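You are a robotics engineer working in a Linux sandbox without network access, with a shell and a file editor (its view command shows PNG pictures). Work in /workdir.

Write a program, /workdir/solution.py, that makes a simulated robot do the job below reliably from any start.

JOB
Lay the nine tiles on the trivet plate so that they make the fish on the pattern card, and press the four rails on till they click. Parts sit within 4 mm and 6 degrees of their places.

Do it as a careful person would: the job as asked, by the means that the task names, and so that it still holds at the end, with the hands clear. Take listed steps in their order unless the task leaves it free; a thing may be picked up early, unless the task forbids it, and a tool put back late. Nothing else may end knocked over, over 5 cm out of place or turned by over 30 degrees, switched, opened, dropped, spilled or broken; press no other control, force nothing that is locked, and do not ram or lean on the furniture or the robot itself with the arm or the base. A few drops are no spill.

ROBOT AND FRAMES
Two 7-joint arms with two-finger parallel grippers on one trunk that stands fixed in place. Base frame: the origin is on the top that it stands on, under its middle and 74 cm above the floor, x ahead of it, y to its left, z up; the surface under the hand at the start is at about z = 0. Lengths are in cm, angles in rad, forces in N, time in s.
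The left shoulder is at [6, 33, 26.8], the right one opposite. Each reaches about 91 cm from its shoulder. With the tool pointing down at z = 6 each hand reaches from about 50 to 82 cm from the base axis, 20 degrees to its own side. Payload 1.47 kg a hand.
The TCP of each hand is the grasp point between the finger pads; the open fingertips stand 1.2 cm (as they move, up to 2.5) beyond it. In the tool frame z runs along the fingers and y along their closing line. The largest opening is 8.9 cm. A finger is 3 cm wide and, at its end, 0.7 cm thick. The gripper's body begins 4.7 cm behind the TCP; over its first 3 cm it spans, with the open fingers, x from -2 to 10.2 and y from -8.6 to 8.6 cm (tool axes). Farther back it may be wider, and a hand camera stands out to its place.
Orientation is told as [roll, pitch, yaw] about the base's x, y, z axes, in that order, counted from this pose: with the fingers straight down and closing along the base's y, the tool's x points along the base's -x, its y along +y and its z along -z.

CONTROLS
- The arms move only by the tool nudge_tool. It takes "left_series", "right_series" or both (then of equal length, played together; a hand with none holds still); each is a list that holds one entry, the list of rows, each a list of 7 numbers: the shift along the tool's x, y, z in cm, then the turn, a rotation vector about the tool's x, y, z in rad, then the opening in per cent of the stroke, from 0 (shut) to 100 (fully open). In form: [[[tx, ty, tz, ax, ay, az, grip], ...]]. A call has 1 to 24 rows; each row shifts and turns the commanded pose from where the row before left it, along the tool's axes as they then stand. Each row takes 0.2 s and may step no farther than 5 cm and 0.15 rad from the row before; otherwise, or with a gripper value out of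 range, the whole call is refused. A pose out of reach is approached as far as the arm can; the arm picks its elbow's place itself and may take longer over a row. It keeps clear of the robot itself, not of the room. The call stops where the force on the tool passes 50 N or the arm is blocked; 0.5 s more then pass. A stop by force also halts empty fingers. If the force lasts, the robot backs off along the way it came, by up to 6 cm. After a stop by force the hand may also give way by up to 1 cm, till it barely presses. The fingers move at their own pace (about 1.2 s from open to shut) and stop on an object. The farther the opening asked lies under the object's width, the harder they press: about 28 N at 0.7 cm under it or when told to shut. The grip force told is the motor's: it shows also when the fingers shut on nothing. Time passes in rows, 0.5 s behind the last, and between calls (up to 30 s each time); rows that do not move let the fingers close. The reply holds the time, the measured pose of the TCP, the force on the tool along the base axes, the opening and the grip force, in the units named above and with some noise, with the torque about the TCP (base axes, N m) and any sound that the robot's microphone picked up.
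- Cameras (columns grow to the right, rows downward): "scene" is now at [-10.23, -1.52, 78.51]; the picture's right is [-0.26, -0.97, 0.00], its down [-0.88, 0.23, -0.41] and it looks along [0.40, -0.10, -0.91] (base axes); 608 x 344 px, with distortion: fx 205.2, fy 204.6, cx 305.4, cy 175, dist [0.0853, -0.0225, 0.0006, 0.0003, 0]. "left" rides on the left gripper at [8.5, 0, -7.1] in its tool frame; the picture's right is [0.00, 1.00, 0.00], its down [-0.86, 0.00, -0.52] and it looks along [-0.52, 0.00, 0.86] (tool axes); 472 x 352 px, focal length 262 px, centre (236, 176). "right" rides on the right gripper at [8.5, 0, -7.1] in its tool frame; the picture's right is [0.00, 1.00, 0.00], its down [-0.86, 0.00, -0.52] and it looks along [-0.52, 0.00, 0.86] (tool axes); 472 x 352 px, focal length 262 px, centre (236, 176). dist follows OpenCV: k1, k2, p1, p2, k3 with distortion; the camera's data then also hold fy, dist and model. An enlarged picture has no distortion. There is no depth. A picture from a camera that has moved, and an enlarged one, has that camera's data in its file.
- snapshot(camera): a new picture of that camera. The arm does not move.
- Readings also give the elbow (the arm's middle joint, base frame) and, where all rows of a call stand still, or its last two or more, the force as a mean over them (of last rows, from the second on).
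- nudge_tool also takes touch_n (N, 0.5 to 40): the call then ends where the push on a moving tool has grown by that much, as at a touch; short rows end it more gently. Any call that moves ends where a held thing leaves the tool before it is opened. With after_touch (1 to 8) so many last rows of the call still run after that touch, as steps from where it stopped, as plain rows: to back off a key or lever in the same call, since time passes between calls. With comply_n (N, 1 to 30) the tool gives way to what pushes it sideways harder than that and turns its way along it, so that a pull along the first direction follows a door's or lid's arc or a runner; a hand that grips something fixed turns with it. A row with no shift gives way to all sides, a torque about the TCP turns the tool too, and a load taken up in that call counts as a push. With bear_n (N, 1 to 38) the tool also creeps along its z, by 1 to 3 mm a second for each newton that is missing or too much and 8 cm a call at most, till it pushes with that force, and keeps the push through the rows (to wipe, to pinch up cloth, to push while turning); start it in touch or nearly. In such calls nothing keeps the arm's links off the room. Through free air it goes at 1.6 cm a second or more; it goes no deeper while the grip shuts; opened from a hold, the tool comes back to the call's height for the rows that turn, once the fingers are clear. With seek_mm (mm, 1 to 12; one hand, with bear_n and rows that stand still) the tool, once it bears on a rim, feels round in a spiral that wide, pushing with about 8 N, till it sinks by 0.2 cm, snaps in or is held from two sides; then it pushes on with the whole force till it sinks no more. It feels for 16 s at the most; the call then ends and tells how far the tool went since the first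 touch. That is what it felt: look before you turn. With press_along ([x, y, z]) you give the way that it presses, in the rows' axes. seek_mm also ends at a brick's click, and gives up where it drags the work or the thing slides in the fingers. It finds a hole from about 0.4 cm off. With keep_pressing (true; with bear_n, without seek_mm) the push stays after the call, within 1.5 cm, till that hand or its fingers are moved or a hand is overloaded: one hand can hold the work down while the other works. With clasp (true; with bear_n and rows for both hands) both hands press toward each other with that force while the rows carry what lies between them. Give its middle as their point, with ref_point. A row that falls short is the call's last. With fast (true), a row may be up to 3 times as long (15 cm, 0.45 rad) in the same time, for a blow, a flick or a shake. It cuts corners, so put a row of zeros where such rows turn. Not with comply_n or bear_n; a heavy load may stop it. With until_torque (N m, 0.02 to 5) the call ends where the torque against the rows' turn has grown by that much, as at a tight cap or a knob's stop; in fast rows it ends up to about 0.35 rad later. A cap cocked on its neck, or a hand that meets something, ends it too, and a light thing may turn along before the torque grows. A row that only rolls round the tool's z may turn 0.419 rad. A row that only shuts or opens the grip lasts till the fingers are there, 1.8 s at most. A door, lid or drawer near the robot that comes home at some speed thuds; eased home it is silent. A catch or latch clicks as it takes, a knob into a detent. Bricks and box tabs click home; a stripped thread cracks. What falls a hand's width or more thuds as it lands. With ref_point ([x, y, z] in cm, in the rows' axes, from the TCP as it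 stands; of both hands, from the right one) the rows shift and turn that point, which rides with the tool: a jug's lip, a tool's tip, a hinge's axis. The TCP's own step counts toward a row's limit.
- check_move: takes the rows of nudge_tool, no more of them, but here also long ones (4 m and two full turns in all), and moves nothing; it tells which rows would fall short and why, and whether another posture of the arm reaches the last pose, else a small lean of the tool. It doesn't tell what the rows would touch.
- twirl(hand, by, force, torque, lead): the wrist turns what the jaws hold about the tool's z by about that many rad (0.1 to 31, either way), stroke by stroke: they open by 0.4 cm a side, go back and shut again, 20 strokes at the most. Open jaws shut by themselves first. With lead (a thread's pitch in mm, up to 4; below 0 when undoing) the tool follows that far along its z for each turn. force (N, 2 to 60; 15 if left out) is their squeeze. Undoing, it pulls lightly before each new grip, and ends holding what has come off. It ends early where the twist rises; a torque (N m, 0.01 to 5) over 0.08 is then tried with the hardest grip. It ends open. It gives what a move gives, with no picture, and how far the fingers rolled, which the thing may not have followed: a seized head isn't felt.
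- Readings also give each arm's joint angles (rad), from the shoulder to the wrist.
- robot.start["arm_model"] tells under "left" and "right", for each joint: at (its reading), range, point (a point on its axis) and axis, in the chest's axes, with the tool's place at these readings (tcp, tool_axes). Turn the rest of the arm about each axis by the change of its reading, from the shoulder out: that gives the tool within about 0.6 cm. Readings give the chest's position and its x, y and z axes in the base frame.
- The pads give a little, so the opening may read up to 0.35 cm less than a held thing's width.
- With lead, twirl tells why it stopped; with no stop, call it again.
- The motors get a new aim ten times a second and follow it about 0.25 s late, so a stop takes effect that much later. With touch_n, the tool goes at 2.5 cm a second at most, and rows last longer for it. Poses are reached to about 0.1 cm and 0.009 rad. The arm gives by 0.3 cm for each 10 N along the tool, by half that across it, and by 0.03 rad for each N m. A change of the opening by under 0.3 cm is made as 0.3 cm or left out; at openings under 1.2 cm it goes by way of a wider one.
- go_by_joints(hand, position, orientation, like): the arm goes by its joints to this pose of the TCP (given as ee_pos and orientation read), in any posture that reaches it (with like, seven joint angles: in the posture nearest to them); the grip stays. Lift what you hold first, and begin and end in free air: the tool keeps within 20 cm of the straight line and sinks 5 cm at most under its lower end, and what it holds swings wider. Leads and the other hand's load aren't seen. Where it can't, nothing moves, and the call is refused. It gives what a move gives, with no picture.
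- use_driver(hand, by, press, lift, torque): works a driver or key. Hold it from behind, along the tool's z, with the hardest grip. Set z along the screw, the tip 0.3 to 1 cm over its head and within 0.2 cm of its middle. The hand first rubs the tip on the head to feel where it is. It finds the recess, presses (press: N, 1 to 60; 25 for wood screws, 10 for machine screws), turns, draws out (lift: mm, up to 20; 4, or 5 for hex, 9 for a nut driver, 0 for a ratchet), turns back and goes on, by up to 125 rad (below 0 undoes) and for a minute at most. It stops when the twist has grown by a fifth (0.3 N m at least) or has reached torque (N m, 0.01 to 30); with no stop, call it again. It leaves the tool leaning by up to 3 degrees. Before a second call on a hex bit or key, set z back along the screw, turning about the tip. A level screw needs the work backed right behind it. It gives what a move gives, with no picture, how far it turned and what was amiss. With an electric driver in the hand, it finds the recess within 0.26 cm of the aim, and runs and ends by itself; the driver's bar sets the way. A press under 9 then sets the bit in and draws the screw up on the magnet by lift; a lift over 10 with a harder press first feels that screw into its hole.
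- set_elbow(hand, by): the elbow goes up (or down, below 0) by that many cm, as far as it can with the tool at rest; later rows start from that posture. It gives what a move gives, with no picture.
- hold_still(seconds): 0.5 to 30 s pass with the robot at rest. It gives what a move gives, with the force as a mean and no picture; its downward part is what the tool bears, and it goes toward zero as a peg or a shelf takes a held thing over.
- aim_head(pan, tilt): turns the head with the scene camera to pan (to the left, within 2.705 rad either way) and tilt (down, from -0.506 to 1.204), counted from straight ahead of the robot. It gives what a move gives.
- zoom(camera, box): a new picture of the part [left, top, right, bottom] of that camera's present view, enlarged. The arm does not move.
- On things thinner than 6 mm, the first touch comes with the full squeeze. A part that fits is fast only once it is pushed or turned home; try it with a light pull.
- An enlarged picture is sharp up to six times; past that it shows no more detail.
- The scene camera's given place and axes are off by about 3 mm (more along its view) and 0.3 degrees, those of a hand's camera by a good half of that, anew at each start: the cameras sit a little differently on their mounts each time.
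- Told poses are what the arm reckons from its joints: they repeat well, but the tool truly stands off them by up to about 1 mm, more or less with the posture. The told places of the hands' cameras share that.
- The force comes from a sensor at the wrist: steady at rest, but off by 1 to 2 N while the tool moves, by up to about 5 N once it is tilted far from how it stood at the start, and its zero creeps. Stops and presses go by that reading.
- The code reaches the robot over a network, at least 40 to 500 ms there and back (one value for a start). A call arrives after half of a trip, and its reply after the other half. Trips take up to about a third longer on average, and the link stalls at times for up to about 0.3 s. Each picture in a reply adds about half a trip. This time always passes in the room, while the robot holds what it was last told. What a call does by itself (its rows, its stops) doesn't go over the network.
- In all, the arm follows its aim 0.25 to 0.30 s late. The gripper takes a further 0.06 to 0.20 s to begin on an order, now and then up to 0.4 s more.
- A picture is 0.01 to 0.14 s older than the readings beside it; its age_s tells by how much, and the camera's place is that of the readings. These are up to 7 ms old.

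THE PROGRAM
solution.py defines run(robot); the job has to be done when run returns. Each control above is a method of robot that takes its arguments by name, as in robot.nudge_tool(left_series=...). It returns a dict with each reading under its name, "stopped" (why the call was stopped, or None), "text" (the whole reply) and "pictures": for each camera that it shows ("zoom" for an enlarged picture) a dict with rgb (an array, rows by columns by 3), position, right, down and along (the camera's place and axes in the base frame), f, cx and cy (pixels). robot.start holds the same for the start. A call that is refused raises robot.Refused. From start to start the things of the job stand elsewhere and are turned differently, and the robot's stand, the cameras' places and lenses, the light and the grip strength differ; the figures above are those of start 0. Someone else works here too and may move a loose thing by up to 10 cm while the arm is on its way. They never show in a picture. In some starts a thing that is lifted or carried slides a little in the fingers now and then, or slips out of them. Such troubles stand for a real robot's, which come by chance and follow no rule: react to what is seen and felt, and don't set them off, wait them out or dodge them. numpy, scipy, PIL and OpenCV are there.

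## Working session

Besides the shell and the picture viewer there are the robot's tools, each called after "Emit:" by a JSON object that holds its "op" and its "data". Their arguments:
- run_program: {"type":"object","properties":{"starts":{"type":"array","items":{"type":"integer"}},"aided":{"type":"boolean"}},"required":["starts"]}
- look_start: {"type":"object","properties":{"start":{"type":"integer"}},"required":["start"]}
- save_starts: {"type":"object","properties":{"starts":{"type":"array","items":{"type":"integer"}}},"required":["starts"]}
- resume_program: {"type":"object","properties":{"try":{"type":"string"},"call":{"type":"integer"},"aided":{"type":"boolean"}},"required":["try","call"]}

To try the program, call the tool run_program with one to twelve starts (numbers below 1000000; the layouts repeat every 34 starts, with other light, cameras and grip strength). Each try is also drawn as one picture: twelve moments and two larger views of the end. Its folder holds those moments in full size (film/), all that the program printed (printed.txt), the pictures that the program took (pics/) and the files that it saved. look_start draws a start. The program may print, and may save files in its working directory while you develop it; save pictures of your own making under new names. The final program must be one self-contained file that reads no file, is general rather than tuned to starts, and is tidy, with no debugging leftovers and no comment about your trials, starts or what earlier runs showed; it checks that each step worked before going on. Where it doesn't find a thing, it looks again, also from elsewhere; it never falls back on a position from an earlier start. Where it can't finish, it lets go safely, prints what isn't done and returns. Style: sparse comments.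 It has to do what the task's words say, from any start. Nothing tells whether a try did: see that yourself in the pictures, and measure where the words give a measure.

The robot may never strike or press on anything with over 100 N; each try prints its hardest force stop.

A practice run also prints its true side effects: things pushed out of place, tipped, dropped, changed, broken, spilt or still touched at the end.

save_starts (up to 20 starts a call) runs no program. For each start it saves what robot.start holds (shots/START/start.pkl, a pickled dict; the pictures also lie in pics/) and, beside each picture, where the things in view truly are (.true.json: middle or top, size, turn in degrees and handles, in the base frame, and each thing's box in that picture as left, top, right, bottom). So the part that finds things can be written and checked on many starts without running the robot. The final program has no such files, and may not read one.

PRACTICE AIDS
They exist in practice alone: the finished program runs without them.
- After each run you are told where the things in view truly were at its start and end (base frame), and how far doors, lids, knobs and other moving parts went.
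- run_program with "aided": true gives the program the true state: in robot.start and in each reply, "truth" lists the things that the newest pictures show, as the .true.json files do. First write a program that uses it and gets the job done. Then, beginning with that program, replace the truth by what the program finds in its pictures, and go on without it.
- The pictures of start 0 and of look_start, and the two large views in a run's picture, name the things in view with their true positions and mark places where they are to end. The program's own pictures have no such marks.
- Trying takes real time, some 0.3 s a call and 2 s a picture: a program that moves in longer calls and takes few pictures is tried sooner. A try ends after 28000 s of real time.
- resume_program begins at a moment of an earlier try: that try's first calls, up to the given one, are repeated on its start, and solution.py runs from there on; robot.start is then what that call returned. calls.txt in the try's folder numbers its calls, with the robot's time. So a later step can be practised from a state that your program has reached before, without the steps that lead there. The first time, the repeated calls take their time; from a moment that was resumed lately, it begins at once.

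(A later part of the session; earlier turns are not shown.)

```bash
cd /workdir && cat src/20_vision.py
```

```text
class View:
    """A picture with its camera; `mount` corrects a hand camera's place, in the tool's axes."""

    def __init__(self, picture, tool=None, opening=None, mount=None):
        self.rgb = np.asarray(picture["rgb"], np.float32)
        self.told = (np.array(picture["position"], float),
                     Rotation.from_matrix([picture["right"], picture["down"], picture["along"]]).as_matrix())
        self.position, self.axes = self.told
        self.f = picture["f"]
        self.centre = np.array([picture["cx"], picture["cy"]]) - 0.5
        self.tool = tool
        soft = cv2.GaussianBlur(self.rgb, (0, 0), 0.6) + 4
        self.blue = np.log(soft[..., 2] / soft[..., 0])
        self.red = soft[..., 0]
        self.light = soft.mean(2)
        self.cool = 1.55 * soft[..., 2] - soft[..., 0]
        self.open = np.ones(self.red.shape, np.float32)
        self.open[:2] = self.open[-2:] = self.open[:, :2] = self.open[:, -2:] = 0
        if tool is not None:
            self.remount(mount)
            self.hide_fingers(opening)

    def remount(self, mount):
        R = self.tool[1]
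        self.position = self.told[0] + R @ mount[:3]
        self.axes = self.told[1] @ Rotation.from_rotvec(-R @ mount[3:]).as_matrix()

    def hide(self, corners):
        outline = cv2.convexHull(np.clip(self.project(corners), -5000, 5000).astype(np.int32))
        cv2.fillConvexPoly(self.open, outline, 0)

    def hide_fingers(self, opening):
        p, R = self.tool
        tip, inner = tip_length(opening), opening / 2 - 0.15
        for s in (-1, 1):
            for x, y, z in (((-1.7, 1.7), (inner, inner + 1.0), (tip + 0.15, tip - 1.2)),
                            ((-1.7, 1.7), (inner, inner + 1.6), (tip - 0.9, tip - 4.0)),
                            ((-1.8, 1.8), (inner - 0.2, inner + 2.6), (tip - 3.3, -4.7))):
                self.hide(p + np.array(list(itertools.product(x, s * np.array(y), z))) @ R.T)

    def project(self, points):
        local = (points - self.position) @ self.axes.T
        return self.f * local[..., :2] / np.maximum(local[..., 2:], 1e-2) + self.centre

    def on_level(self, pixels, z):
        flat = (np.asarray(pixels, float) - self.centre) / self.f
        rays = np.concatenate([flat, np.ones_like(flat[..., :1])], -1) @ self.axes
        return self.position + rays * ((z - self.position[2]) / np.minimum(rays[..., 2], -1e-3))[..., None]

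    def sample(self, image, points):
        return pick_pixels(image, self.project(points))

    def sees(self, points):
        return self.sample(self.open, points) > 0.99

    def pixel_size(self, point):
        ray = point - self.position
        return abs(ray @ self.axes[2]) / self.f

    def plan_view(self, z, scale, centre, half):
        """Pixels that show a square of the level z from above, and the places they stand for."""
        steps = np.arange(-int(half * scale), int(half * scale) + 1) / scale
        places = np.stack(np.meshgrid(centre[0] + steps, centre[1] + steps), -1)
        return np.clip(self.project(at_height(places, z)), -99, 9999).astype(np.float32), places

    def footprint(self):
        """Middle and half size of a square of the table that holds what the picture shows."""
        h, w = self.red.shape
        corners = np.clip(self.on_level([(0, 0), (w, 0), (0, h), (w, h)], 0)[:, :2], TABLE_LOW, TABLE_HIGH)
        return (corners.min(0) + corners.max(0)) / 2, np.ptp(corners, axis=0).max() / 2


def at_height(places, z):
    places = np.asarray(places, float)
    return np.concatenate([places, np.broadcast_to(z, places.shape[:-1])[..., None]], -1)


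def placed(pose, points):
    """Points of a thing (x, y and height) in the base frame, for its planar pose."""
    return points @ turn3(pose[2]).T + [pose[0], pose[1], 0]


def flat_pose(centre, axes):
    return np.r_[centre[:2], np.arctan2(axes[1, 0], axes[0, 0])]


def displaced(centre, axes, free, x):
    """A frame moved along and turned about its own axes; `free` tells which of those six x holds."""
    full = np.zeros(6)
    full[free] = x
    return centre + axes @ full[:3], axes @ Rotation.from_rotvec(full[3:] / 2.5).as_matrix()


def pick_pixels(image, pixels):
    return ndimage.map_coordinates(image, [pixels[..., 1], pixels[..., 0]], order=1)


def remap(image, pixels):
    return cv2.remap(image, pixels, None, cv2.INTER_LINEAR)


def find_edges(view, image, points, normals, reach, least):
    """Where the image rises most steeply along each normal: pixels, their directions and which were found."""
    pixels = view.project(points)
    ways = view.project(points + 0.01 * normals) - pixels
    along = view.project(points + 0.01 * np.cross(normals, UP)) - pixels
    across = along[:, ::-1] * [1, -1] / (np.linalg.norm(along, axis=1, keepdims=True) + 1e-9)
    across *= np.sign((across * ways).sum(1, keepdims=True))
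    span = np.maximum(reach * np.abs((across * ways).sum(1)) / 0.01, 2.0)
    half = int(min(np.percentile(span, 90), 40) * 2) + 3
    steps = np.arange(-half, half + 1) / 2
    line = pixels[:, None] + steps[:, None] * across[:, None]
    side = across[:, None, ::-1] * [1, -1]
    profile = sum(pick_pixels(image, line + k * side) for k in (-1, 0, 1)) / 3
    slope = ndimage.gaussian_filter1d(profile, 1.6, axis=1, order=1, mode="nearest") * 2
    usable = ndimage.minimum_filter1d(pick_pixels(view.open, line), 9, axis=1) > 0.99
    peaks = (slope[:, 1:-1] >= slope[:, :-2]) & (slope[:, 1:-1] > slope[:, 2:])
    peaks &= usable[:, 1:-1] & (np.abs(steps[1:-1]) <= span[:, None])
    k = (slope[:, 1:-1] * peaks).argmax(1) + 1
    rows = np.arange(len(k))
    a, b, c = slope[rows, k - 1], slope[rows, k], slope[rows, k + 1]
    offset = steps[k] + 0.25 * (a - c) / np.minimum(a - 2 * b + c, -1e-9)
    return pixels + offset[:, None] * across, across, peaks[rows, k - 1] & (b > least)


def edge_misfit(view, points, found):
    pixels, across, good = found
    return ((view.project(points[good]) - pixels[good]) * across[good]).sum(1)


def box_outline(view, pose, half, heights, spacing):
    """Points and normals of an upright box's outline against what lies round it, in the box's own frame."""
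    eye = relative(pose, np.r_[view.position[:2], 0])
    points, normals = [], []
    for axis, sign in itertools.product((0, 1), (-1, 1)):
        run = half[1 - axis] - 0.3
        side = np.zeros((max(int(2 * run / spacing), 5), 3))
        side[:, axis], side[:, 1 - axis] = sign * half[axis], np.linspace(-run, run, len(side))
        side[:, 2] = heights[0] if sign * eye[axis] > half[axis] else heights[1]
        points.append(side)
        normals.append(np.tile(sign * np.eye(3)[axis], (len(side), 1)))
    return np.vstack(points), np.vstack(normals)


def card_point(card, x, up):
    """A point of the card's face, from its picture's middle, in the sizes of the real trivet."""
    slope = CARD_PICTURE[1] + CARD_SCALE * np.asarray(up, float)
    local = np.stack(np.broadcast_arrays(CARD_PICTURE[0] + CARD_SCALE * np.asarray(x, float),
                                         CARD_FOOT + slope * np.sin(CARD_LEAN), slope * np.cos(CARD_LEAN)), -1)
    return placed(card, local)


def find_card(view):
    """The card's pose and the corners of its blue picture in the view, or None."""
    level = max(0.35, 0.5 * np.percentile(view.blue, 99.5))
    gap = 2 * int(view.f / 250) + 3
    mask = cv2.morphologyEx((view.blue > level).astype(np.uint8), cv2.MORPH_CLOSE, np.ones((gap, gap), np.uint8))
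    model = card_point(np.zeros(3), *(1.5 * PITCH * SQUARE).T)
    best = None
    for contour in cv2.findContours(mask, cv2.RETR_EXTERNAL, cv2.CHAIN_APPROX_SIMPLE)[0]:
        hull = cv2.convexHull(contour)
        if cv2.contourArea(hull) < (10 * view.f / 100) ** 2 or len(hull) < 4:
            continue
        quad = cv2.approxPolyN(hull.astype(np.float32), 4).reshape(4, 2)
        for order, k in itertools.product((1, -1), range(4)):
            corners = np.roll(quad[::order], k, 0)
            seen = view.on_level(corners, model[:, 2])[:, :2]
            a, b = (model[:, :2] - model[:, :2].mean(0)) @ [1, 1j], (seen - seen.mean(0)) @ [1, 1j]
            yaw = np.angle(b @ a.conj())
            if np.abs(a * np.exp(1j * yaw) - b).max() > 5:
                continue
            fit = least_squares(lambda x: (view.project(placed(x, model)) - corners).ravel(),
                                np.r_[seen.mean(0) - turn2(yaw) @ model[:, :2].mean(0), yaw])
            error = np.abs(fit.fun).max() * view.pixel_size(np.r_[seen.mean(0), 12])
            if error < 2.5 and (best is None or error < best[0]):
                best = error, fit.x, corners
    return best and best[1:]


def read_pattern(view, corners):
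    """The card's picture seen square on: 0 for the glaze, 1 for the scratched lines. None if it isn't whole."""
    def mapped(H, places):
        return cv2.perspectiveTransform(places.reshape(1, -1, 2), H).reshape(places.shape)

    H = cv2.getPerspectiveTransform(np.float32(1.5 * PITCH * SQUARE), np.float32(corners))
    run = np.linspace(-6.5, 6.5, 40)
    for reach in (0.4, 0.25, 0.25):
        steps = np.linspace(-reach, reach, 41)
        lines = []
        for k in range(4):
            side = np.stack(np.broadcast_arrays(run[:, None], -BORDER + steps), -1) @ turn2(k * np.pi / 2).T
            profile = pick_pixels(view.red, mapped(H, side))
            weight = np.maximum(profile - (profile.min(1) + profile.max(1))[:, None] / 2, 0) + 1e-6
            ridge = (side * weight[..., None]).sum(1) / weight.sum(1)[:, None]
            dx, dy, x, y = cv2.fitLine(np.float32(ridge), cv2.DIST_L1, 0, 1e-3, 1e-3).ravel()
            if np.percentile(np.abs((ridge - [x, y]) @ [-dy, dx]), 85) > 0.08 and reach < 0.3:
                return None
            lines.append(np.cross([x, y, 1], [x + dx, y + dy, 1]))
        meets = np.array([np.cross(lines[k - 1], lines[k]) for k in range(4)], float)
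        H = cv2.getPerspectiveTransform(np.float32(BORDER * SQUARE), np.float32(mapped(H, meets[:, :2] / meets[:, 2:])))
    steps = np.arange(-PATTERN_HALF, PATTERN_HALF + 1) / PATTERN_SCALE
    pixels = mapped(H, np.stack(np.meshgrid(steps, steps), -1)).astype(np.float32)
    red = cv2.remap(view.rgb[..., 0], pixels, None, cv2.INTER_CUBIC)
    low, high = np.percentile(red, [25, 90])
    return np.clip((red - low) / (high - low), -0.1, 1.2)


class TileFinder:
    """Finds and tells the tiles by the nine fields of the card's picture."""
    SCALE, ANGLES = 5, np.radians(np.arange(0, 360, 10))

    def __init__(self, pattern):
        steps = np.arange(-2.36 * PATTERN_SCALE, 2.36 * PATTERN_SCALE + 1) / PATTERN_SCALE
        self.inner = np.stack(np.meshgrid(steps, steps), -1)
        self.faces = [pick_pixels(pattern, (self.inner + PITCH * cell) * PATTERN_SCALE + PATTERN_HALF) for cell in CELLS]
        self.radius = int(3.4 * self.SCALE)
        steps = np.arange(-self.radius, self.radius + 1) / self.SCALE
        window = np.stack(np.meshgrid(steps, steps), -1).reshape(-1, 2)
        local = np.array([window @ turn2(a) for a in self.ANGLES])
        self.masks = (np.abs(local).max(-1) < 2.3).astype(np.float32)
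        shapes = np.array([pick_pixels(self.blurred(k, 0.17), (local + 2.36) * PATTERN_SCALE) for k in range(9)])
        shapes = (shapes - ((shapes * self.masks).sum(-1) / self.masks.sum(-1))[..., None]) * self.masks
        self.shapes = (shapes / np.linalg.norm(shapes, axis=-1, keepdims=True)).astype(np.float32)

    def blurred(self, tile, sigma):
        return ndimage.gaussian_filter(self.faces[tile], sigma * PATTERN_SCALE, mode="nearest")

    def guesses(self, view, place, z, reach, tiles):
        """The best coarse pose near a place for each of the tiles, best first."""
        pixels, places = view.plan_view(z, self.SCALE, place, reach + self.radius / self.SCALE)
        blur = np.sqrt(max((0.17 / view.pixel_size(np.r_[place, z])) ** 2 - 1, 0.1))
        tone = remap(cv2.GaussianBlur(100 * np.exp(-np.maximum(view.blue, -0.3)), (0, 0), blur), pixels)
        size = 2 * self.radius + 1
        patches = np.lib.stride_tricks.sliding_window_view(tone, (size, size)).reshape(-1, size * size)
        spread = patches ** 2 @ self.masks.T - (patches @ self.masks.T) ** 2 / self.masks.sum(1)
        spread = np.sqrt(np.maximum(spread, 0) + 25 * self.masks.sum(1))
        middles = places[self.radius:-self.radius, self.radius:-self.radius].reshape(-1, 2)
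        found = []
        for tile in tiles:
            scores = patches @ self.shapes[tile].T / spread
            for _ in range(1 if len(tiles) > 1 else 4):
                i, a = np.unravel_index(scores.argmax(), scores.shape)
                found.append((scores[i, a], tile, np.r_[middles[i], wrap(self.ANGLES[a])]))
                scores[np.linalg.norm(middles - middles[i], axis=1) < 1.5] = 0
        return sorted(found, key=lambda g: -g[0])

    def fit(self, view, tile, centre, axes, free, blurs=(0.2, 0.0)):
        """Fits a tile's face, moving the `free` ones of x, y, z and the turns about them. Gives centre, axes, match."""
        pixel = view.pixel_size(centre)
        flat = FACE_SCALE * self.inner[::2, ::2].reshape(-1, 2)
        match = 0.0
        for blur in blurs:
            sigma = max(blur, 0.06, pixel)
            face = self.blurred(tile, np.sqrt(sigma ** 2 - 0.05 ** 2))[::2, ::2].ravel()
            image = cv2.GaussianBlur(view.red, (0, 0), np.sqrt(max((sigma / pixel) ** 2 - 1, 0.05)))
            keep = view.sees(centre + flat @ axes[:, :2].T) & (np.abs(flat).max(1) < 2.5 - min(2 * sigma, 0.3))
            if keep.mean() < 0.4:
                return centre, axes, 0.0
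            shading = np.c_[np.ones(len(flat)), flat, flat ** 2, flat.prod(1)]
            basis = np.linalg.qr(np.c_[shading, face[:, None] * shading[:, :3]][keep])[0]

            def seen(x):
                c, R = displaced(centre, axes, free, x)
                return view.sample(image, c + flat[keep] @ R[:, :2].T)

            def unshaded(values):
                return values - basis[:, :6] @ (basis[:, :6].T @ values)

            def misfit(x):
                detail = unshaded(seen(x))
                return (detail - basis @ (basis.T @ detail)) / (detail.std() + 0.01)

            x = descend(misfit, np.zeros(len(free)), 0.01, 0.3)
            a, b = unshaded(np.log(seen(x) + 20)), unshaded(np.log(face[keep] + 0.45))
            match = a @ b / (np.sqrt((a @ a) * (b @ b)) + 1e-6) if a.std() > 0.02 else 0.0
            centre, axes = displaced(centre, axes, free, x)
        return centre, axes, match

    def near(self, view, place, reach):
        """The tile that lies near a place, as (tile, centre, axes, match), or None."""
        fits = [(tile, *self.fit(view, tile, np.r_[pose[:2], THICKNESS], turn3(pose[2]), LEVEL))
                for score, tile, pose in self.guesses(view, place, THICKNESS, reach, range(9))[:3] if score > 0.5]
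        if fits and max(f[3] for f in fits) < 0.93:
            raised = [(tile, *self.fit(view, tile, centre, axes, ANYHOW, (0.3, 0.15, 0.0)))
                      for tile, centre, axes, match in fits if match > 0.3]
            fits += [f for f in raised if 0.9 < f[1][2] < 4.5 and f[2][2, 2] > 0.8 and f[3] > 0.9]
        return max((f for f in fits if f[3] > 0.9), key=lambda f: f[3], default=None)

    def search(self, view, tile, place, reach):
        """One tile, also where it leans or lies on others, as (centre, axes, match), or None."""
        starts = [(score, np.r_[pose[:2], top], turn3(pose[2])) for top in (THICKNESS, LAID_TOP, 3.1, 4.3)
                  for score, _, pose in self.guesses(view, place, top, reach, [tile]) if score > 0.35]
        best = None, None, 0.89
        for _, centre, axes in sorted(starts, key=lambda start: -start[0])[:8]:
            fit = self.fit(view, tile, centre, axes, ANYHOW, (0.3, 0.15, 0.0))
            if 0.4 < fit[0][2] < 5.5 and fit[1][2, 2] > 0.7 and fit[2] > best[2]:
                best = fit
            if best[2] > 0.93:
                break
        return None if best[0] is None else best

    def all(self, view):
        pixels, places = view.plan_view(THICKNESS, 4, *view.footprint())
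        mask = ((remap(view.blue, pixels) > 0.3) & (remap(view.open, pixels) > 0.99)).astype(np.uint8)
        labels, _ = ndimage.label(cv2.morphologyEx(mask, cv2.MORPH_CLOSE, np.ones((5, 5), np.uint8)))
        found = []
        for k, box in enumerate(ndimage.find_objects(labels), 1):
            spots = places[box][labels[box] == k]
            if len(spots) < 5 or np.ptp(spots, axis=0).max() > 15:
                continue
            for _ in range(3):
                for _, centre, axes, _ in found:
                    middle = view.on_level(view.project(centre), THICKNESS)[:2]
                    spots = spots[np.abs((spots - middle) @ axes[:2, :2]).max(1) > 3.2]
                if len(spots) < 5:
                    break
                hit = self.near(view, spots.mean(0), 3.4)
                if hit is None or any(hit[0] == f[0] for f in found):
                    break
                found.append(hit)
        return found


def descend(misfit, x, probe, stride, rounds=12):
    """Gauss-Newton with a bounded step."""
    for _ in range(rounds):
        r = misfit(x)
        J = np.array([(misfit(x + d) - misfit(x - d)) / (2 * probe) for d in probe * np.eye(len(x))]).T
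        step = np.linalg.lstsq(J.T @ J + 1e-6 * np.eye(len(x)), -J.T @ r, rcond=None)[0]
        x = x + step * min(1, stride / (np.abs(step).max() + 1e-12))
        if np.abs(step).max() < 0.001:
            break
    return x


def hole_rims(kind):
    """Points round a rail's two holes, in its own frame with the top at zero, and their normals."""
    normals = at_height(unit(np.linspace(0, 2 * np.pi, 16, endpoint=False)).T, 0)
    points = [HOLE_RADIUS * normals + [s * RAIL_HOLES[kind], 0, 0] for s in (-1, 1)]
    return np.vstack(points), np.vstack([normals, normals])


def fit_rail(view, kind, centre, axes, free, reach=0.5):
    """Fits a rail's top by its outline and holes, as TileFinder.fit does a tile's. Gives centre, axes, match."""
    rims, rim_normals = hole_rims(kind)
    for span in (reach, 0.2, 0.12):
        outline, normals = box_outline(view, flat_pose(centre, axes), (RAIL_HALF[kind], RAIL_WIDTH / 2), (-THICKNESS, 0), 0.5)
        sides = find_edges(view, view.cool, centre + outline @ axes.T, normals @ axes.T, span, 2.5)
        holes = find_edges(view, view.red, centre + rims @ axes.T, rim_normals @ axes.T, min(span, 0.3), 4)
        if holes[2].sum() < 8:
            return centre, axes, 0.0

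        def misfit(x):
            c, R = displaced(centre, axes, free, x)
            return np.r_[0.3 * edge_misfit(view, c + outline @ R.T, sides), edge_misfit(view, c + rims @ R.T, holes), x]

        x = least_squares(misfit, np.zeros(len(free)), loss="cauchy", f_scale=0.5).x
        centre, axes = displaced(centre, axes, free, x)
    close = np.abs(edge_misfit(view, centre + rims @ axes.T, holes)) < max(0.8, 0.06 / view.pixel_size(centre))
    return centre, axes, close.sum() / len(rims)


def find_rails(view, top=THICKNESS):
    """Rails at about a height, as (kind, centre, axes), told by their two holes in a strip of darker wood."""
    scale = 7
    pixels, places = view.plan_view(top, scale, *view.footprint())
    blur = max(0.08 / view.pixel_size(np.r_[view.footprint()[0], top]), 0.3)
    light = np.log(remap(cv2.GaussianBlur(view.light, (0, 0), blur), pixels) + 1)
    xx, xy, yy = (ndimage.gaussian_filter(light, 0.25 * scale, order=o) for o in ((0, 2), (1, 1), (2, 0)))
    pits = (0.25 * scale) ** 2 * (xx + yy - np.hypot(xx - yy, 2 * xy)) / 2
    brown = cv2.blur(remap(view.blue, pixels), (9, 9)) < -0.3
    peaks = (pits > 0.08) & (pits == ndimage.maximum_filter(pits, 9)) & brown & (remap(view.open, pixels) > 0.99)
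    spots = places[peaks][np.argsort(-pits[peaks])][:40]
    found, used = [], set()
    for j, i in ((j, i) for j in range(len(spots)) for i in range(j)):
        along = spots[j] - spots[i]
        kind = int(np.linalg.norm(along) / 2 > np.mean(RAIL_HOLES))
        if abs(np.linalg.norm(along) / 2 - RAIL_HOLES[kind]) > 0.3 or used & {i, j}:
            continue
        pose = np.r_[spots[i] + along / 2, np.arctan2(along[1], along[0])]
        run = np.linspace(-1, 1, 25) * (RAIL_HALF[kind] - 0.5)
        strips = placed(pose, np.stack(np.broadcast_arrays(run, np.array([[0.55], [-0.55], [2.1], [-2.1]]), top), -1))
        seen, blue = view.sees(strips), view.sample(view.blue, strips)
        if seen.all(0).sum() < 10:
            continue
        blue = blue[:, seen.all(0)]
        wood = np.median(blue[:2])
        even = wood < -0.35 and np.percentile(np.abs(blue[:2] - wood), 85) < 0.2
        if even and np.percentile(blue[2:].max(0), 20) > wood + 0.12 and np.median(blue[2:].min(0)) > wood - 0.08:
            centre, axes, match = fit_rail(view, kind, np.r_[pose[:2], top], turn3(pose[2]), LEVEL)
            if match > 0.4:
                found.append((kind, centre, axes))
                used |= {i, j}
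    return found


def fit_rail_on_edge(view, kind, centre, axes, free):
    """As fit_rail, for a rail that stands on a narrow side and so shows no holes from above."""
    for span in (0.7, 0.3, 0.2):
        outline, normals = box_outline(view, flat_pose(centre, axes), (RAIL_HALF[kind], THICKNESS / 2), (-RAIL_WIDTH, 0), 0.5)
        sides = find_edges(view, view.cool, centre + outline @ axes.T, normals @ axes.T, span, 2.0)

        def misfit(x):
            c, R = displaced(centre, axes, free, x)
            return np.r_[edge_misfit(view, c + outline @ R.T, sides), x]

        x = least_squares(misfit, np.zeros(len(free)), loss="cauchy", f_scale=1.0).x
        centre, axes = displaced(centre, axes, free, x)
    close = normals[sides[2]][np.abs(edge_misfit(view, centre + outline @ axes.T, sides)) < 1.5]
    ends = (close[:, 0] > 0).any() + (close[:, 0] < 0).any()
    return centre, axes, min((close[:, 1] > 0).sum(), (close[:, 1] < 0).sum()) / (normals[:, 1] > 0).sum() * (ends > 0)


def find_rails_on_edge(view, kind):
    """Rails of a kind that stand on a narrow side, as (centre, axes)."""
    scale = 5
    pixels, places = view.plan_view(1.5, scale, *view.footprint())
    blue, seen = remap(view.blue, pixels), remap(view.open, pixels) > 0.99
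    wood = seen & (blue < -0.2)
    if wood.sum() < 200:
        return []
    found = []
    for darker in (0.16, 0.26):
        mask = np.uint8(seen & (blue < np.median(blue[wood]) - darker))
        labels, _ = ndimage.label(cv2.morphologyEx(mask, cv2.MORPH_OPEN, np.ones((3, 3), np.uint8)))
        for k, box in enumerate(ndimage.find_objects(labels), 1):
            middle, size, angle = cv2.minAreaRect(np.float32(places[box][labels[box] == k]))
            if abs(max(size) - 2 * RAIL_HALF[kind] - 0.8) > 2 or min(size) > 4:
                continue
            pixel, axes = view.project(np.r_[middle, 1.5]), turn3(np.radians(angle) + np.pi / 2 * (size[1] > size[0]))
            fits = [fit_rail_on_edge(view, kind, view.on_level(pixel, under + 1.5) + 0.6 * UP, axes, RAISED)
                    for under in (0, LAID_TOP)]
            centre, axes, match = max(fits, key=lambda f: f[2])
            if match > 0.75 and 1.6 < centre[2] < 4.7 and all(np.linalg.norm(centre - f[0]) > 1 for f in found):
                found.append((centre, axes))
    return found


def plate_edges(view, pose, reach):
    points, normals = box_outline(view, pose, (PLATE_HALF, PLATE_HALF), (0, PLATE_TOP), 0.3)
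    keep = (np.abs(points[:, 0]) > 2.9) | (points[:, 1] < 0)
    points, normals = points[keep], normals[keep]
    world, ways = placed(pose, points), normals @ turn3(pose[2]).T
    found = find_edges(view, np.sqrt(view.red), world, ways, reach, 0.4)
    inside, outside = (pick_pixels(view.blue, found[0] + k * found[1]) for k in (-4, 4))
    steep = ((world - view.position) * ways).sum(1) < 1.7 * view.position[2]
    return points, normals, (*found[:2], found[2] & steep & (outside < inside - 0.12) & (inside > -0.35))


def fit_plate(view, pose, reach=0.6):
    """Fits the plate's outline. Gives the pose and how many points bear it out along its x and y."""
    start = pose
    for span in (reach, min(reach, 0.4), 0.15):
        points, normals, found = plate_edges(view, pose, span)
        if found[2].sum() < 12:
            return start, np.zeros(2)
        weight = np.where(points[found[2], 2] > 0, 1, 0.5)

        def misfit(x):
            return np.r_[weight * edge_misfit(view, placed(x, points), found), 0.3 * (x - start) * [1, 1, 10]]

        pose = least_squares(misfit, pose, loss="cauchy", f_scale=0.7 + 3 * span, x_scale=[1, 1, 0.1]).x
    close = np.abs(edge_misfit(view, placed(pose, points), found)) < 1.0
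    return pose, np.abs(normals[found[2]][close, :2]).sum(0)


def count_pins(view, pose):
    pins = placed(pose, at_height(PINS, 1.5))
    return (view.sees(pins) & (view.sample(ndimage.minimum_filter(view.blue, 7), pins) < -1.15)).sum()


def register(view, pose, marks, pixels, edge_weight, slack):
    """The plate's pose by its edges and by marks on it; corrects the camera's height and tilt to suit."""
    centre, axes = np.r_[pose[:2], LAID_TOP], turn3(pose[2])
    points, _, found = plate_edges(view, pose, 0.25)
    weight = edge_weight * np.where(points[found[2], 2] > 0, 1, 0.4)

    def misfit(x):
        c, R = displaced(centre, axes, ANYHOW, x)
        errors = np.r_[edge_misfit(view, c + (points - LAID_TOP * UP) @ R.T, found),
                       (view.project(c + (marks - LAID_TOP * UP) @ R.T) - pixels).ravel()]
        softened = np.sign(errors) * np.sqrt(np.log1p((errors / 0.8) ** 2))
        return np.r_[softened * np.r_[weight, np.ones(pixels.size)], x / [slack, slack, 0.12, 0.012, 0.012, 0.3 * slack]]

    c, R = displaced(centre, axes, ANYHOW, least_squares(misfit, np.zeros(6), x_scale=0.01).x)
    pose = flat_pose(c, R)
    back = turn3(pose[2]) @ R.T
    view.position, view.axes = np.r_[c[:2], LAID_TOP] + back @ (view.position - c), view.axes @ back.T
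    return pose


def fit_mount(views, poses):
    """How a hand's camera sits on its mount, from its views of the plate. Gives that and the plate's pose."""
    spread = np.r_[0.2, 0.2, 0.25, [0.004] * 3]
    edges = [plate_edges(view, pose, 0.3) for view, pose in zip(views, poses)]

    def misfit(x):
        errors = [x[:6] / spread, x[9:] / 0.04]
        for view, (points, _, found), slack in zip(views, edges, x[9:].reshape(-1, 3)):
            view.remount(x[:6])
            pixels = edge_misfit(view, placed(x[6:9], points) + slack, found)
            errors.append(0.5 * np.tanh(pixels) * np.where(points[found[2], 2] > 0, 1, 0.4))
        return np.concatenate(errors)

    x = least_squares(misfit, np.r_[np.zeros(6), poses[-1], np.zeros(3 * len(views))], x_scale="jac").x
    return x[:6], x[6:9]


def find_plate(view):
    """The plate as (pose, whether its tab was made out), or None."""
    scale = 2
    pixels, places = view.plan_view(PLATE_TOP, scale, *view.footprint())
    seen = remap(view.open, pixels) > 0.99
    blue, light = remap(view.blue, pixels), remap(view.light, pixels)
    wood = seen & (blue < -0.2) & (blue > -0.85)
    if wood.sum() < 200:
        return None
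    bright, tone = np.median(light[wood]), np.median(blue[wood])
    wood = seen & (np.abs(blue - tone) < 0.15) & (light > 0.55 * bright)
    dark = seen & (blue > tone + 0.2) & (blue < tone + 0.75) & (light < 0.62 * bright)
    cover = (dark | (seen & (blue > 0.5))).astype(np.float32) - wood
    steps = np.arange(-17 * scale, 17 * scale + 1) / scale
    window = np.stack(np.meshgrid(steps, steps), -1)
    best = (0,)
    for yaw in np.radians(np.arange(0, 90, 4)):
        extent = np.abs(window @ turn2(yaw)).max(-1)
        inside, ring = (extent < PLATE_HALF) & (extent > 6.5), (extent > PLATE_HALF + 0.3) & (extent < PLATE_HALF + 2)
        within = cv2.filter2D(cover, -1, np.float32(inside / inside.sum()), borderType=cv2.BORDER_CONSTANT)
        around = cv2.filter2D(np.float32(wood) - dark, -1, np.float32(ring / ring.sum()), borderType=cv2.BORDER_CONSTANT)
        score = np.maximum(within, 0) * np.maximum(around, 0)
        best = max(best, (score.max(), yaw, tuple(places.reshape(-1, 2)[score.argmax()])))
    if best[0] < 0.2:
        return None
    pose, support = fit_plate(view, np.r_[best[2], best[1]], 1.2)
    if support.min() < 12:
        return None
    tab = np.array([(x, PLATE_HALF + y, PLATE_TOP) for x in (-1.5, -1.2, 1.2, 1.5) for y in (1.3, 2.0, 2.7)])
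    evidence = []
    for k in range(4):
        spots = (placed(pose + [0, 0, k * np.pi / 2], tab)[:, :2] - places[0, 0]) * scale
        evidence.append(pick_pixels(np.float32(dark) - wood, spots).mean())
    order = np.argsort(evidence)[::-1]
    pose[2] = wrap(pose[2] + order[0] * np.pi / 2)
    return pose, evidence[order[1]] < -0.3 and evidence[order[0]] > evidence[order[1]] + 0.5 or (
        evidence[order[0]] > 0.7 and evidence[order[1]] < 0.2)
```

```bash
cd /workdir && grep -n "REFUSED\|SETBACK\|ASTRAY" runs/025_start59/dev.log | cut -c1-260 | head -50; echo; sed -n 1,14p runs/025_start59/calls.txt | cut -c1-330; ls runs/025_start59 | head -20
```

```text
7:DEV SETBACK tile 5 is not in the fingers 78.5 
19:DEV REFUSED right [ 1.01 -0.24  0.25  2.43  0.07  0.95 -0.71] [ 1.06  0.43  0.62  2.01 -0.34  0.81 -0.3 ] [ 3. 19.  9.] 2
20:DEV REFUSED right [ 1.08  0.1   0.39  2.21 -0.13  0.89 -0.51] [ 1.06  0.43  0.62  2.01 -0.34  0.81 -0.3 ] [ 3. 19.  9.] 1
21:DEV REFUSED right [ 1.08  0.1   0.39  2.21 -0.13  0.89 -0.51] [ 1.07  0.26  0.5   2.11 -0.24  0.85 -0.4 ] [ 8. 16. 11.] 0
22:DEV SETBACK go_by_joints refused: it found no way there; nothing moved 126.1 
24:DEV REFUSED right [ 1.08  0.1   0.39  2.21 -0.13  0.89 -0.51] [ 1.05  0.42  0.62  2.01 -0.34  0.81 -1.87] [ 3. 19.  9.] 2
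25:DEV REFUSED right [ 1.08  0.1   0.39  2.21 -0.13  0.89 -0.51] [ 1.07  0.26  0.5   2.11 -0.23  0.85 -1.19] [ 8. 16. 11.] 1
26:DEV REFUSED right [ 1.08  0.18  0.44  2.16 -0.18  0.87 -0.85] [ 1.07  0.26  0.5   2.11 -0.23  0.85 -1.19] [ 8. 16. 11.] 0
27:DEV SETBACK go_by_joints refused: it found no way there; nothing moved 129.2 
29:DEV REFUSED right [ 1.11 -0.24  0.1   2.44  0.03  0.94  0.15] [ 1.31  0.37  0.34  2.02 -0.17  0.78  2.73] [ 3. 19.  9.] 2
30:DEV REFUSED right [ 1.13  0.07  0.3   2.22 -0.08  0.86  1.44] [ 1.31  0.37  0.34  2.02 -0.17  0.78  2.73] [ 3. 19.  9.] 1
31:DEV REFUSED right [ 1.13  0.07  0.3   2.22 -0.08  0.86  1.44] [ 1.22  0.22  0.32  2.12 -0.13  0.82  2.09] [ 8. 16. 12.] 0
32:DEV SETBACK go_by_joints refused: it found no way there; nothing moved 136.2 
35:DEV REFUSED right [ 1.13  0.07  0.3   2.22 -0.08  0.86  1.44] [ 0.8   0.52  0.91  1.99 -0.53  0.89 -1.15] [ 3. 19. 10.] 2
36:DEV REFUSED right [ 1.13  0.07  0.3   2.22 -0.08  0.86  1.44] [ 0.97  0.29  0.61  2.11 -0.31  0.88  0.15] [ 8. 15. 10.] 1
37:DEV REFUSED right [ 1.03  0.18  0.47  2.16 -0.2   0.87  0.8 ] [ 0.97  0.29  0.61  2.11 -0.31  0.88  0.15] [ 8. 15. 10.] 0
38:DEV SETBACK go_by_joints refused: it found no way there; nothing moved 144.9 
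41:DEV REFUSED right [ 0.64  0.16  0.34  2.   -0.06  1.    0.92] [ 0.61  0.44  0.98  2.2  -0.31  0.49  2.55] [ 2. 19. 10.] 2
42:DEV REFUSED right [ 0.65  0.3   0.64  2.1  -0.17  0.75  1.73] [ 0.61  0.44  0.98  2.2  -0.31  0.49  2.55] [ 2. 19. 10.] 1
43:DEV REFUSED right [ 0.67  0.36  0.77  2.15 -0.21  0.62  2.12] [ 0.61  0.44  0.98  2.2  -0.31  0.49  2.55] [ 2. 19. 10.] 0
44:DEV SETBACK go_by_joints refused: it found no way there; nothing moved 156.8 
47:DEV REFUSED right [ 0.67  0.36  0.77  2.15 -0.21  0.62  2.12] [ 0.66  0.56  0.87  1.99  0.17  0.84 -1.8 ] [ 3. 19. 10.] 2
48:DEV REFUSED right [ 0.67  0.36  0.77  2.15 -0.21  0.62  2.12] [ 0.66  0.46  0.82  2.07 -0.02  0.73  0.16] [ 8. 19.  9.] 1
49:DEV REFUSED right [ 0.67  0.36  0.77  2.15 -0.21  0.62  2.12] [ 0.67  0.41  0.8   2.11 -0.11  0.67  1.14] [10. 18.  9.] 0
50:DEV SETBACK go_by_joints refused: it found no way there; nothing moved 156.8 
53:DEV REFUSED right [ 1.45 -0.45  0.07  2.4   0.03  1.2  -1.09] [ 0.8   0.52  0.91  1.99 -0.53  0.89 -2.72] [ 3. 19. 10.] 2
54:DEV REFUSED right [ 1.17  0.03  0.44  2.19 -0.25  1.04 -1.91] [ 0.8   0.52  0.91  1.99 -0.53  0.89 -2.72] [ 3. 19. 10.] 1
55:DEV REFUSED right [ 0.96  0.28  0.7   2.09 -0.4   0.98 -2.31] [ 0.8   0.52  0.91  1.99 -0.53  0.89 -2.72] [ 3. 19. 10.] 0
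56:DEV SETBACK go_by_joints refused: it found no way there; nothing moved 175.1 
59:DEV REFUSED right [ 0.96  0.28  0.7   2.09 -0.4   0.98 -2.31] [ 0.61  0.44  0.98  2.2  -0.31  0.49 -0.59] [ 2. 19. 10.] 2
60:DEV REFUSED right [ 0.78  0.37  0.85  2.14 -0.36  0.74 -1.44] [ 0.61  0.44  0.98  2.2  -0.31  0.49 -0.59] [ 2. 19. 10.] 1
61:DEV REFUSED right [ 0.69  0.41  0.92  2.18 -0.33  0.61 -1.02] [ 0.61  0.44  0.98  2.2  -0.31  0.49 -0.59] [ 2. 19. 10.] 0
62:DEV SETBACK go_by_joints refused: it found no way there; nothing moved 183.7 
65:DEV REFUSED right [ 0.69  0.41  0.92  2.18 -0.33  0.61 -1.02] [ 0.8   0.52  0.91  1.99 -0.53  0.89 -1.93] [ 3. 19. 10.] 2
66:DEV REFUSED right [ 0.69  0.41  0.92  2.18 -0.33  0.61 -1.02] [ 0.75  0.46  0.92  2.08 -0.43  0.75 -1.47] [ 3. 18. 10.] 1
67:DEV REFUSED right [ 0.71  0.44  0.93  2.13 -0.38  0.68 -1.25] [ 0.75  0.46  0.92  2.08 -0.43  0.75 -1.47] [ 3. 18. 10.] 0
68:DEV SETBACK go_by_joints refused: it found no way there; nothing moved 190.1 
71:DEV REFUSED right [ 1.02  0.14  0.69  2.05 -0.11  0.98 -1.58] [ 1.04  0.41  0.63  2.   -0.32  0.83  1.86] [ 3. 19. 10.] 2
72:DEV REFUSED right [ 1.05  0.27  0.64  2.03 -0.21  0.91  0.13] [ 1.04  0.41  0.63  2.   -0.32  0.83  1.86] [ 3. 19. 10.] 1
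73:DEV REFUSED right [ 1.05  0.27  0.64  2.03 -0.21  0.91  0.13] [ 1.05  0.34  0.63  2.01 -0.27  0.87  1.  ] [ 2. 18. 12.] 0
74:DEV SETBACK go_by_joints refused: it found no way there; nothing moved 199.3 
107:DEV SETBACK tile 8 is not in the fingers 392.1 
144:DEV SETBACK tile 3 is not in the fingers 587.3 
153:DEV SETBACK tile 3 is not in the fingers 614.0 
160:DEV SETBACK tile 3 is not where it was seen 663.7 
176:DEV REFUSED right [ 1.02 -0.12 -1.24  1.72  0.04  1.58  1.02] [ 1.6   0.   -2.6   0.9   0.    2.24  1.5 ] [ 25. -62.  59.] 2
188:DEV SETBACK tile 9 is not in the fingers 828.5 
250:DEV SETBACK a long rail is not in the fingers 1115.1 

1 2.8 s nudge_tool
2 4.3 s aim_head
3 4.7 s snapshot
4 5.2 s zoom
5 8.7 s go_by_joints
6 12.3 s go_by_joints
7 16.8 s go_by_joints
8 18.1 s aim_head
9 18.5 s snapshot
10 19.0 s zoom
11 20.9 s aim_head
12 21.2 s snapshot
13 21.7 s zoom
14 24.2 s zoom
calls.txt
dev.log
film
film.png
pics
printed.txt
solution.py
```

```bash
cd /workdir && grep -c "REFUSED" runs/02[2-5]*/dev.log; cat dev/sum.sh; cat dev/sub.py
```

```text
runs/022_start1/dev.log:0
runs/022_start15/dev.log:0
runs/022_start17/dev.log:0
runs/022_start2/dev.log:0
runs/022_start20/dev.log:0
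runs/022_start7/dev.log:0
runs/023_start39/dev.log:0
runs/023_start40/dev.log:0
runs/023_start43/dev.log:0
runs/023_start44/dev.log:0
runs/023_start45/dev.log:0
runs/023_start61/dev.log:3
runs/023_start63/dev.log:0
runs/023_start66/dev.log:0
runs/024_start44/dev.log:0
runs/024_start46/dev.log:1
runs/024_start48/dev.log:24
runs/024_start50/dev.log:0
runs/024_start52/dev.log:0
runs/024_start53/dev.log:0
runs/024_start55/dev.log:0
runs/024_start66/dev.log:0
runs/025_start42/dev.log:0
runs/025_start47/dev.log:0
runs/025_start53/dev.log:0
runs/025_start56/dev.log:1
runs/025_start57/dev.log:0
runs/025_start58/dev.log:0
runs/025_start59/dev.log:31
runs/025_start60/dev.log:0
runs/025_start62/dev.log:0
runs/025_start64/dev.log:0
runs/025_start65/dev.log:0
runs/025_start67/dev.log:0
#!/bin/bash
# condensed log: only unusual events
for d in "$@"; do echo "== $d"; grep -E "ASTRAY|SETBACK|DRAG|STAGING|PUSH|REFUSED|CRASH|Error|carry stopped|found|TIME|Stopped|lacks" $d/dev.log | sed 's/DEV //; s/  */ /g' | cut -c1-${W:-130} | uniq -c | sed 's/^ *1 //' ; done
def sub(f,a,b):
    f='/workdir/src/'+f+'.py'; s=open(f).read(); assert s.count(a)==1,(f,s.count(a),a); open(f,'w').write(s.replace(a,b))
def between(f,a,b,new):
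    f='/workdir/src/'+f+'.py'; s=open(f).read(); assert s.count(a)==1,(f,a); i=s.index(a); j=s.index(b,i+1) if b else len(s); open(f,'w').write(s[:i]+new+s[j:])
```

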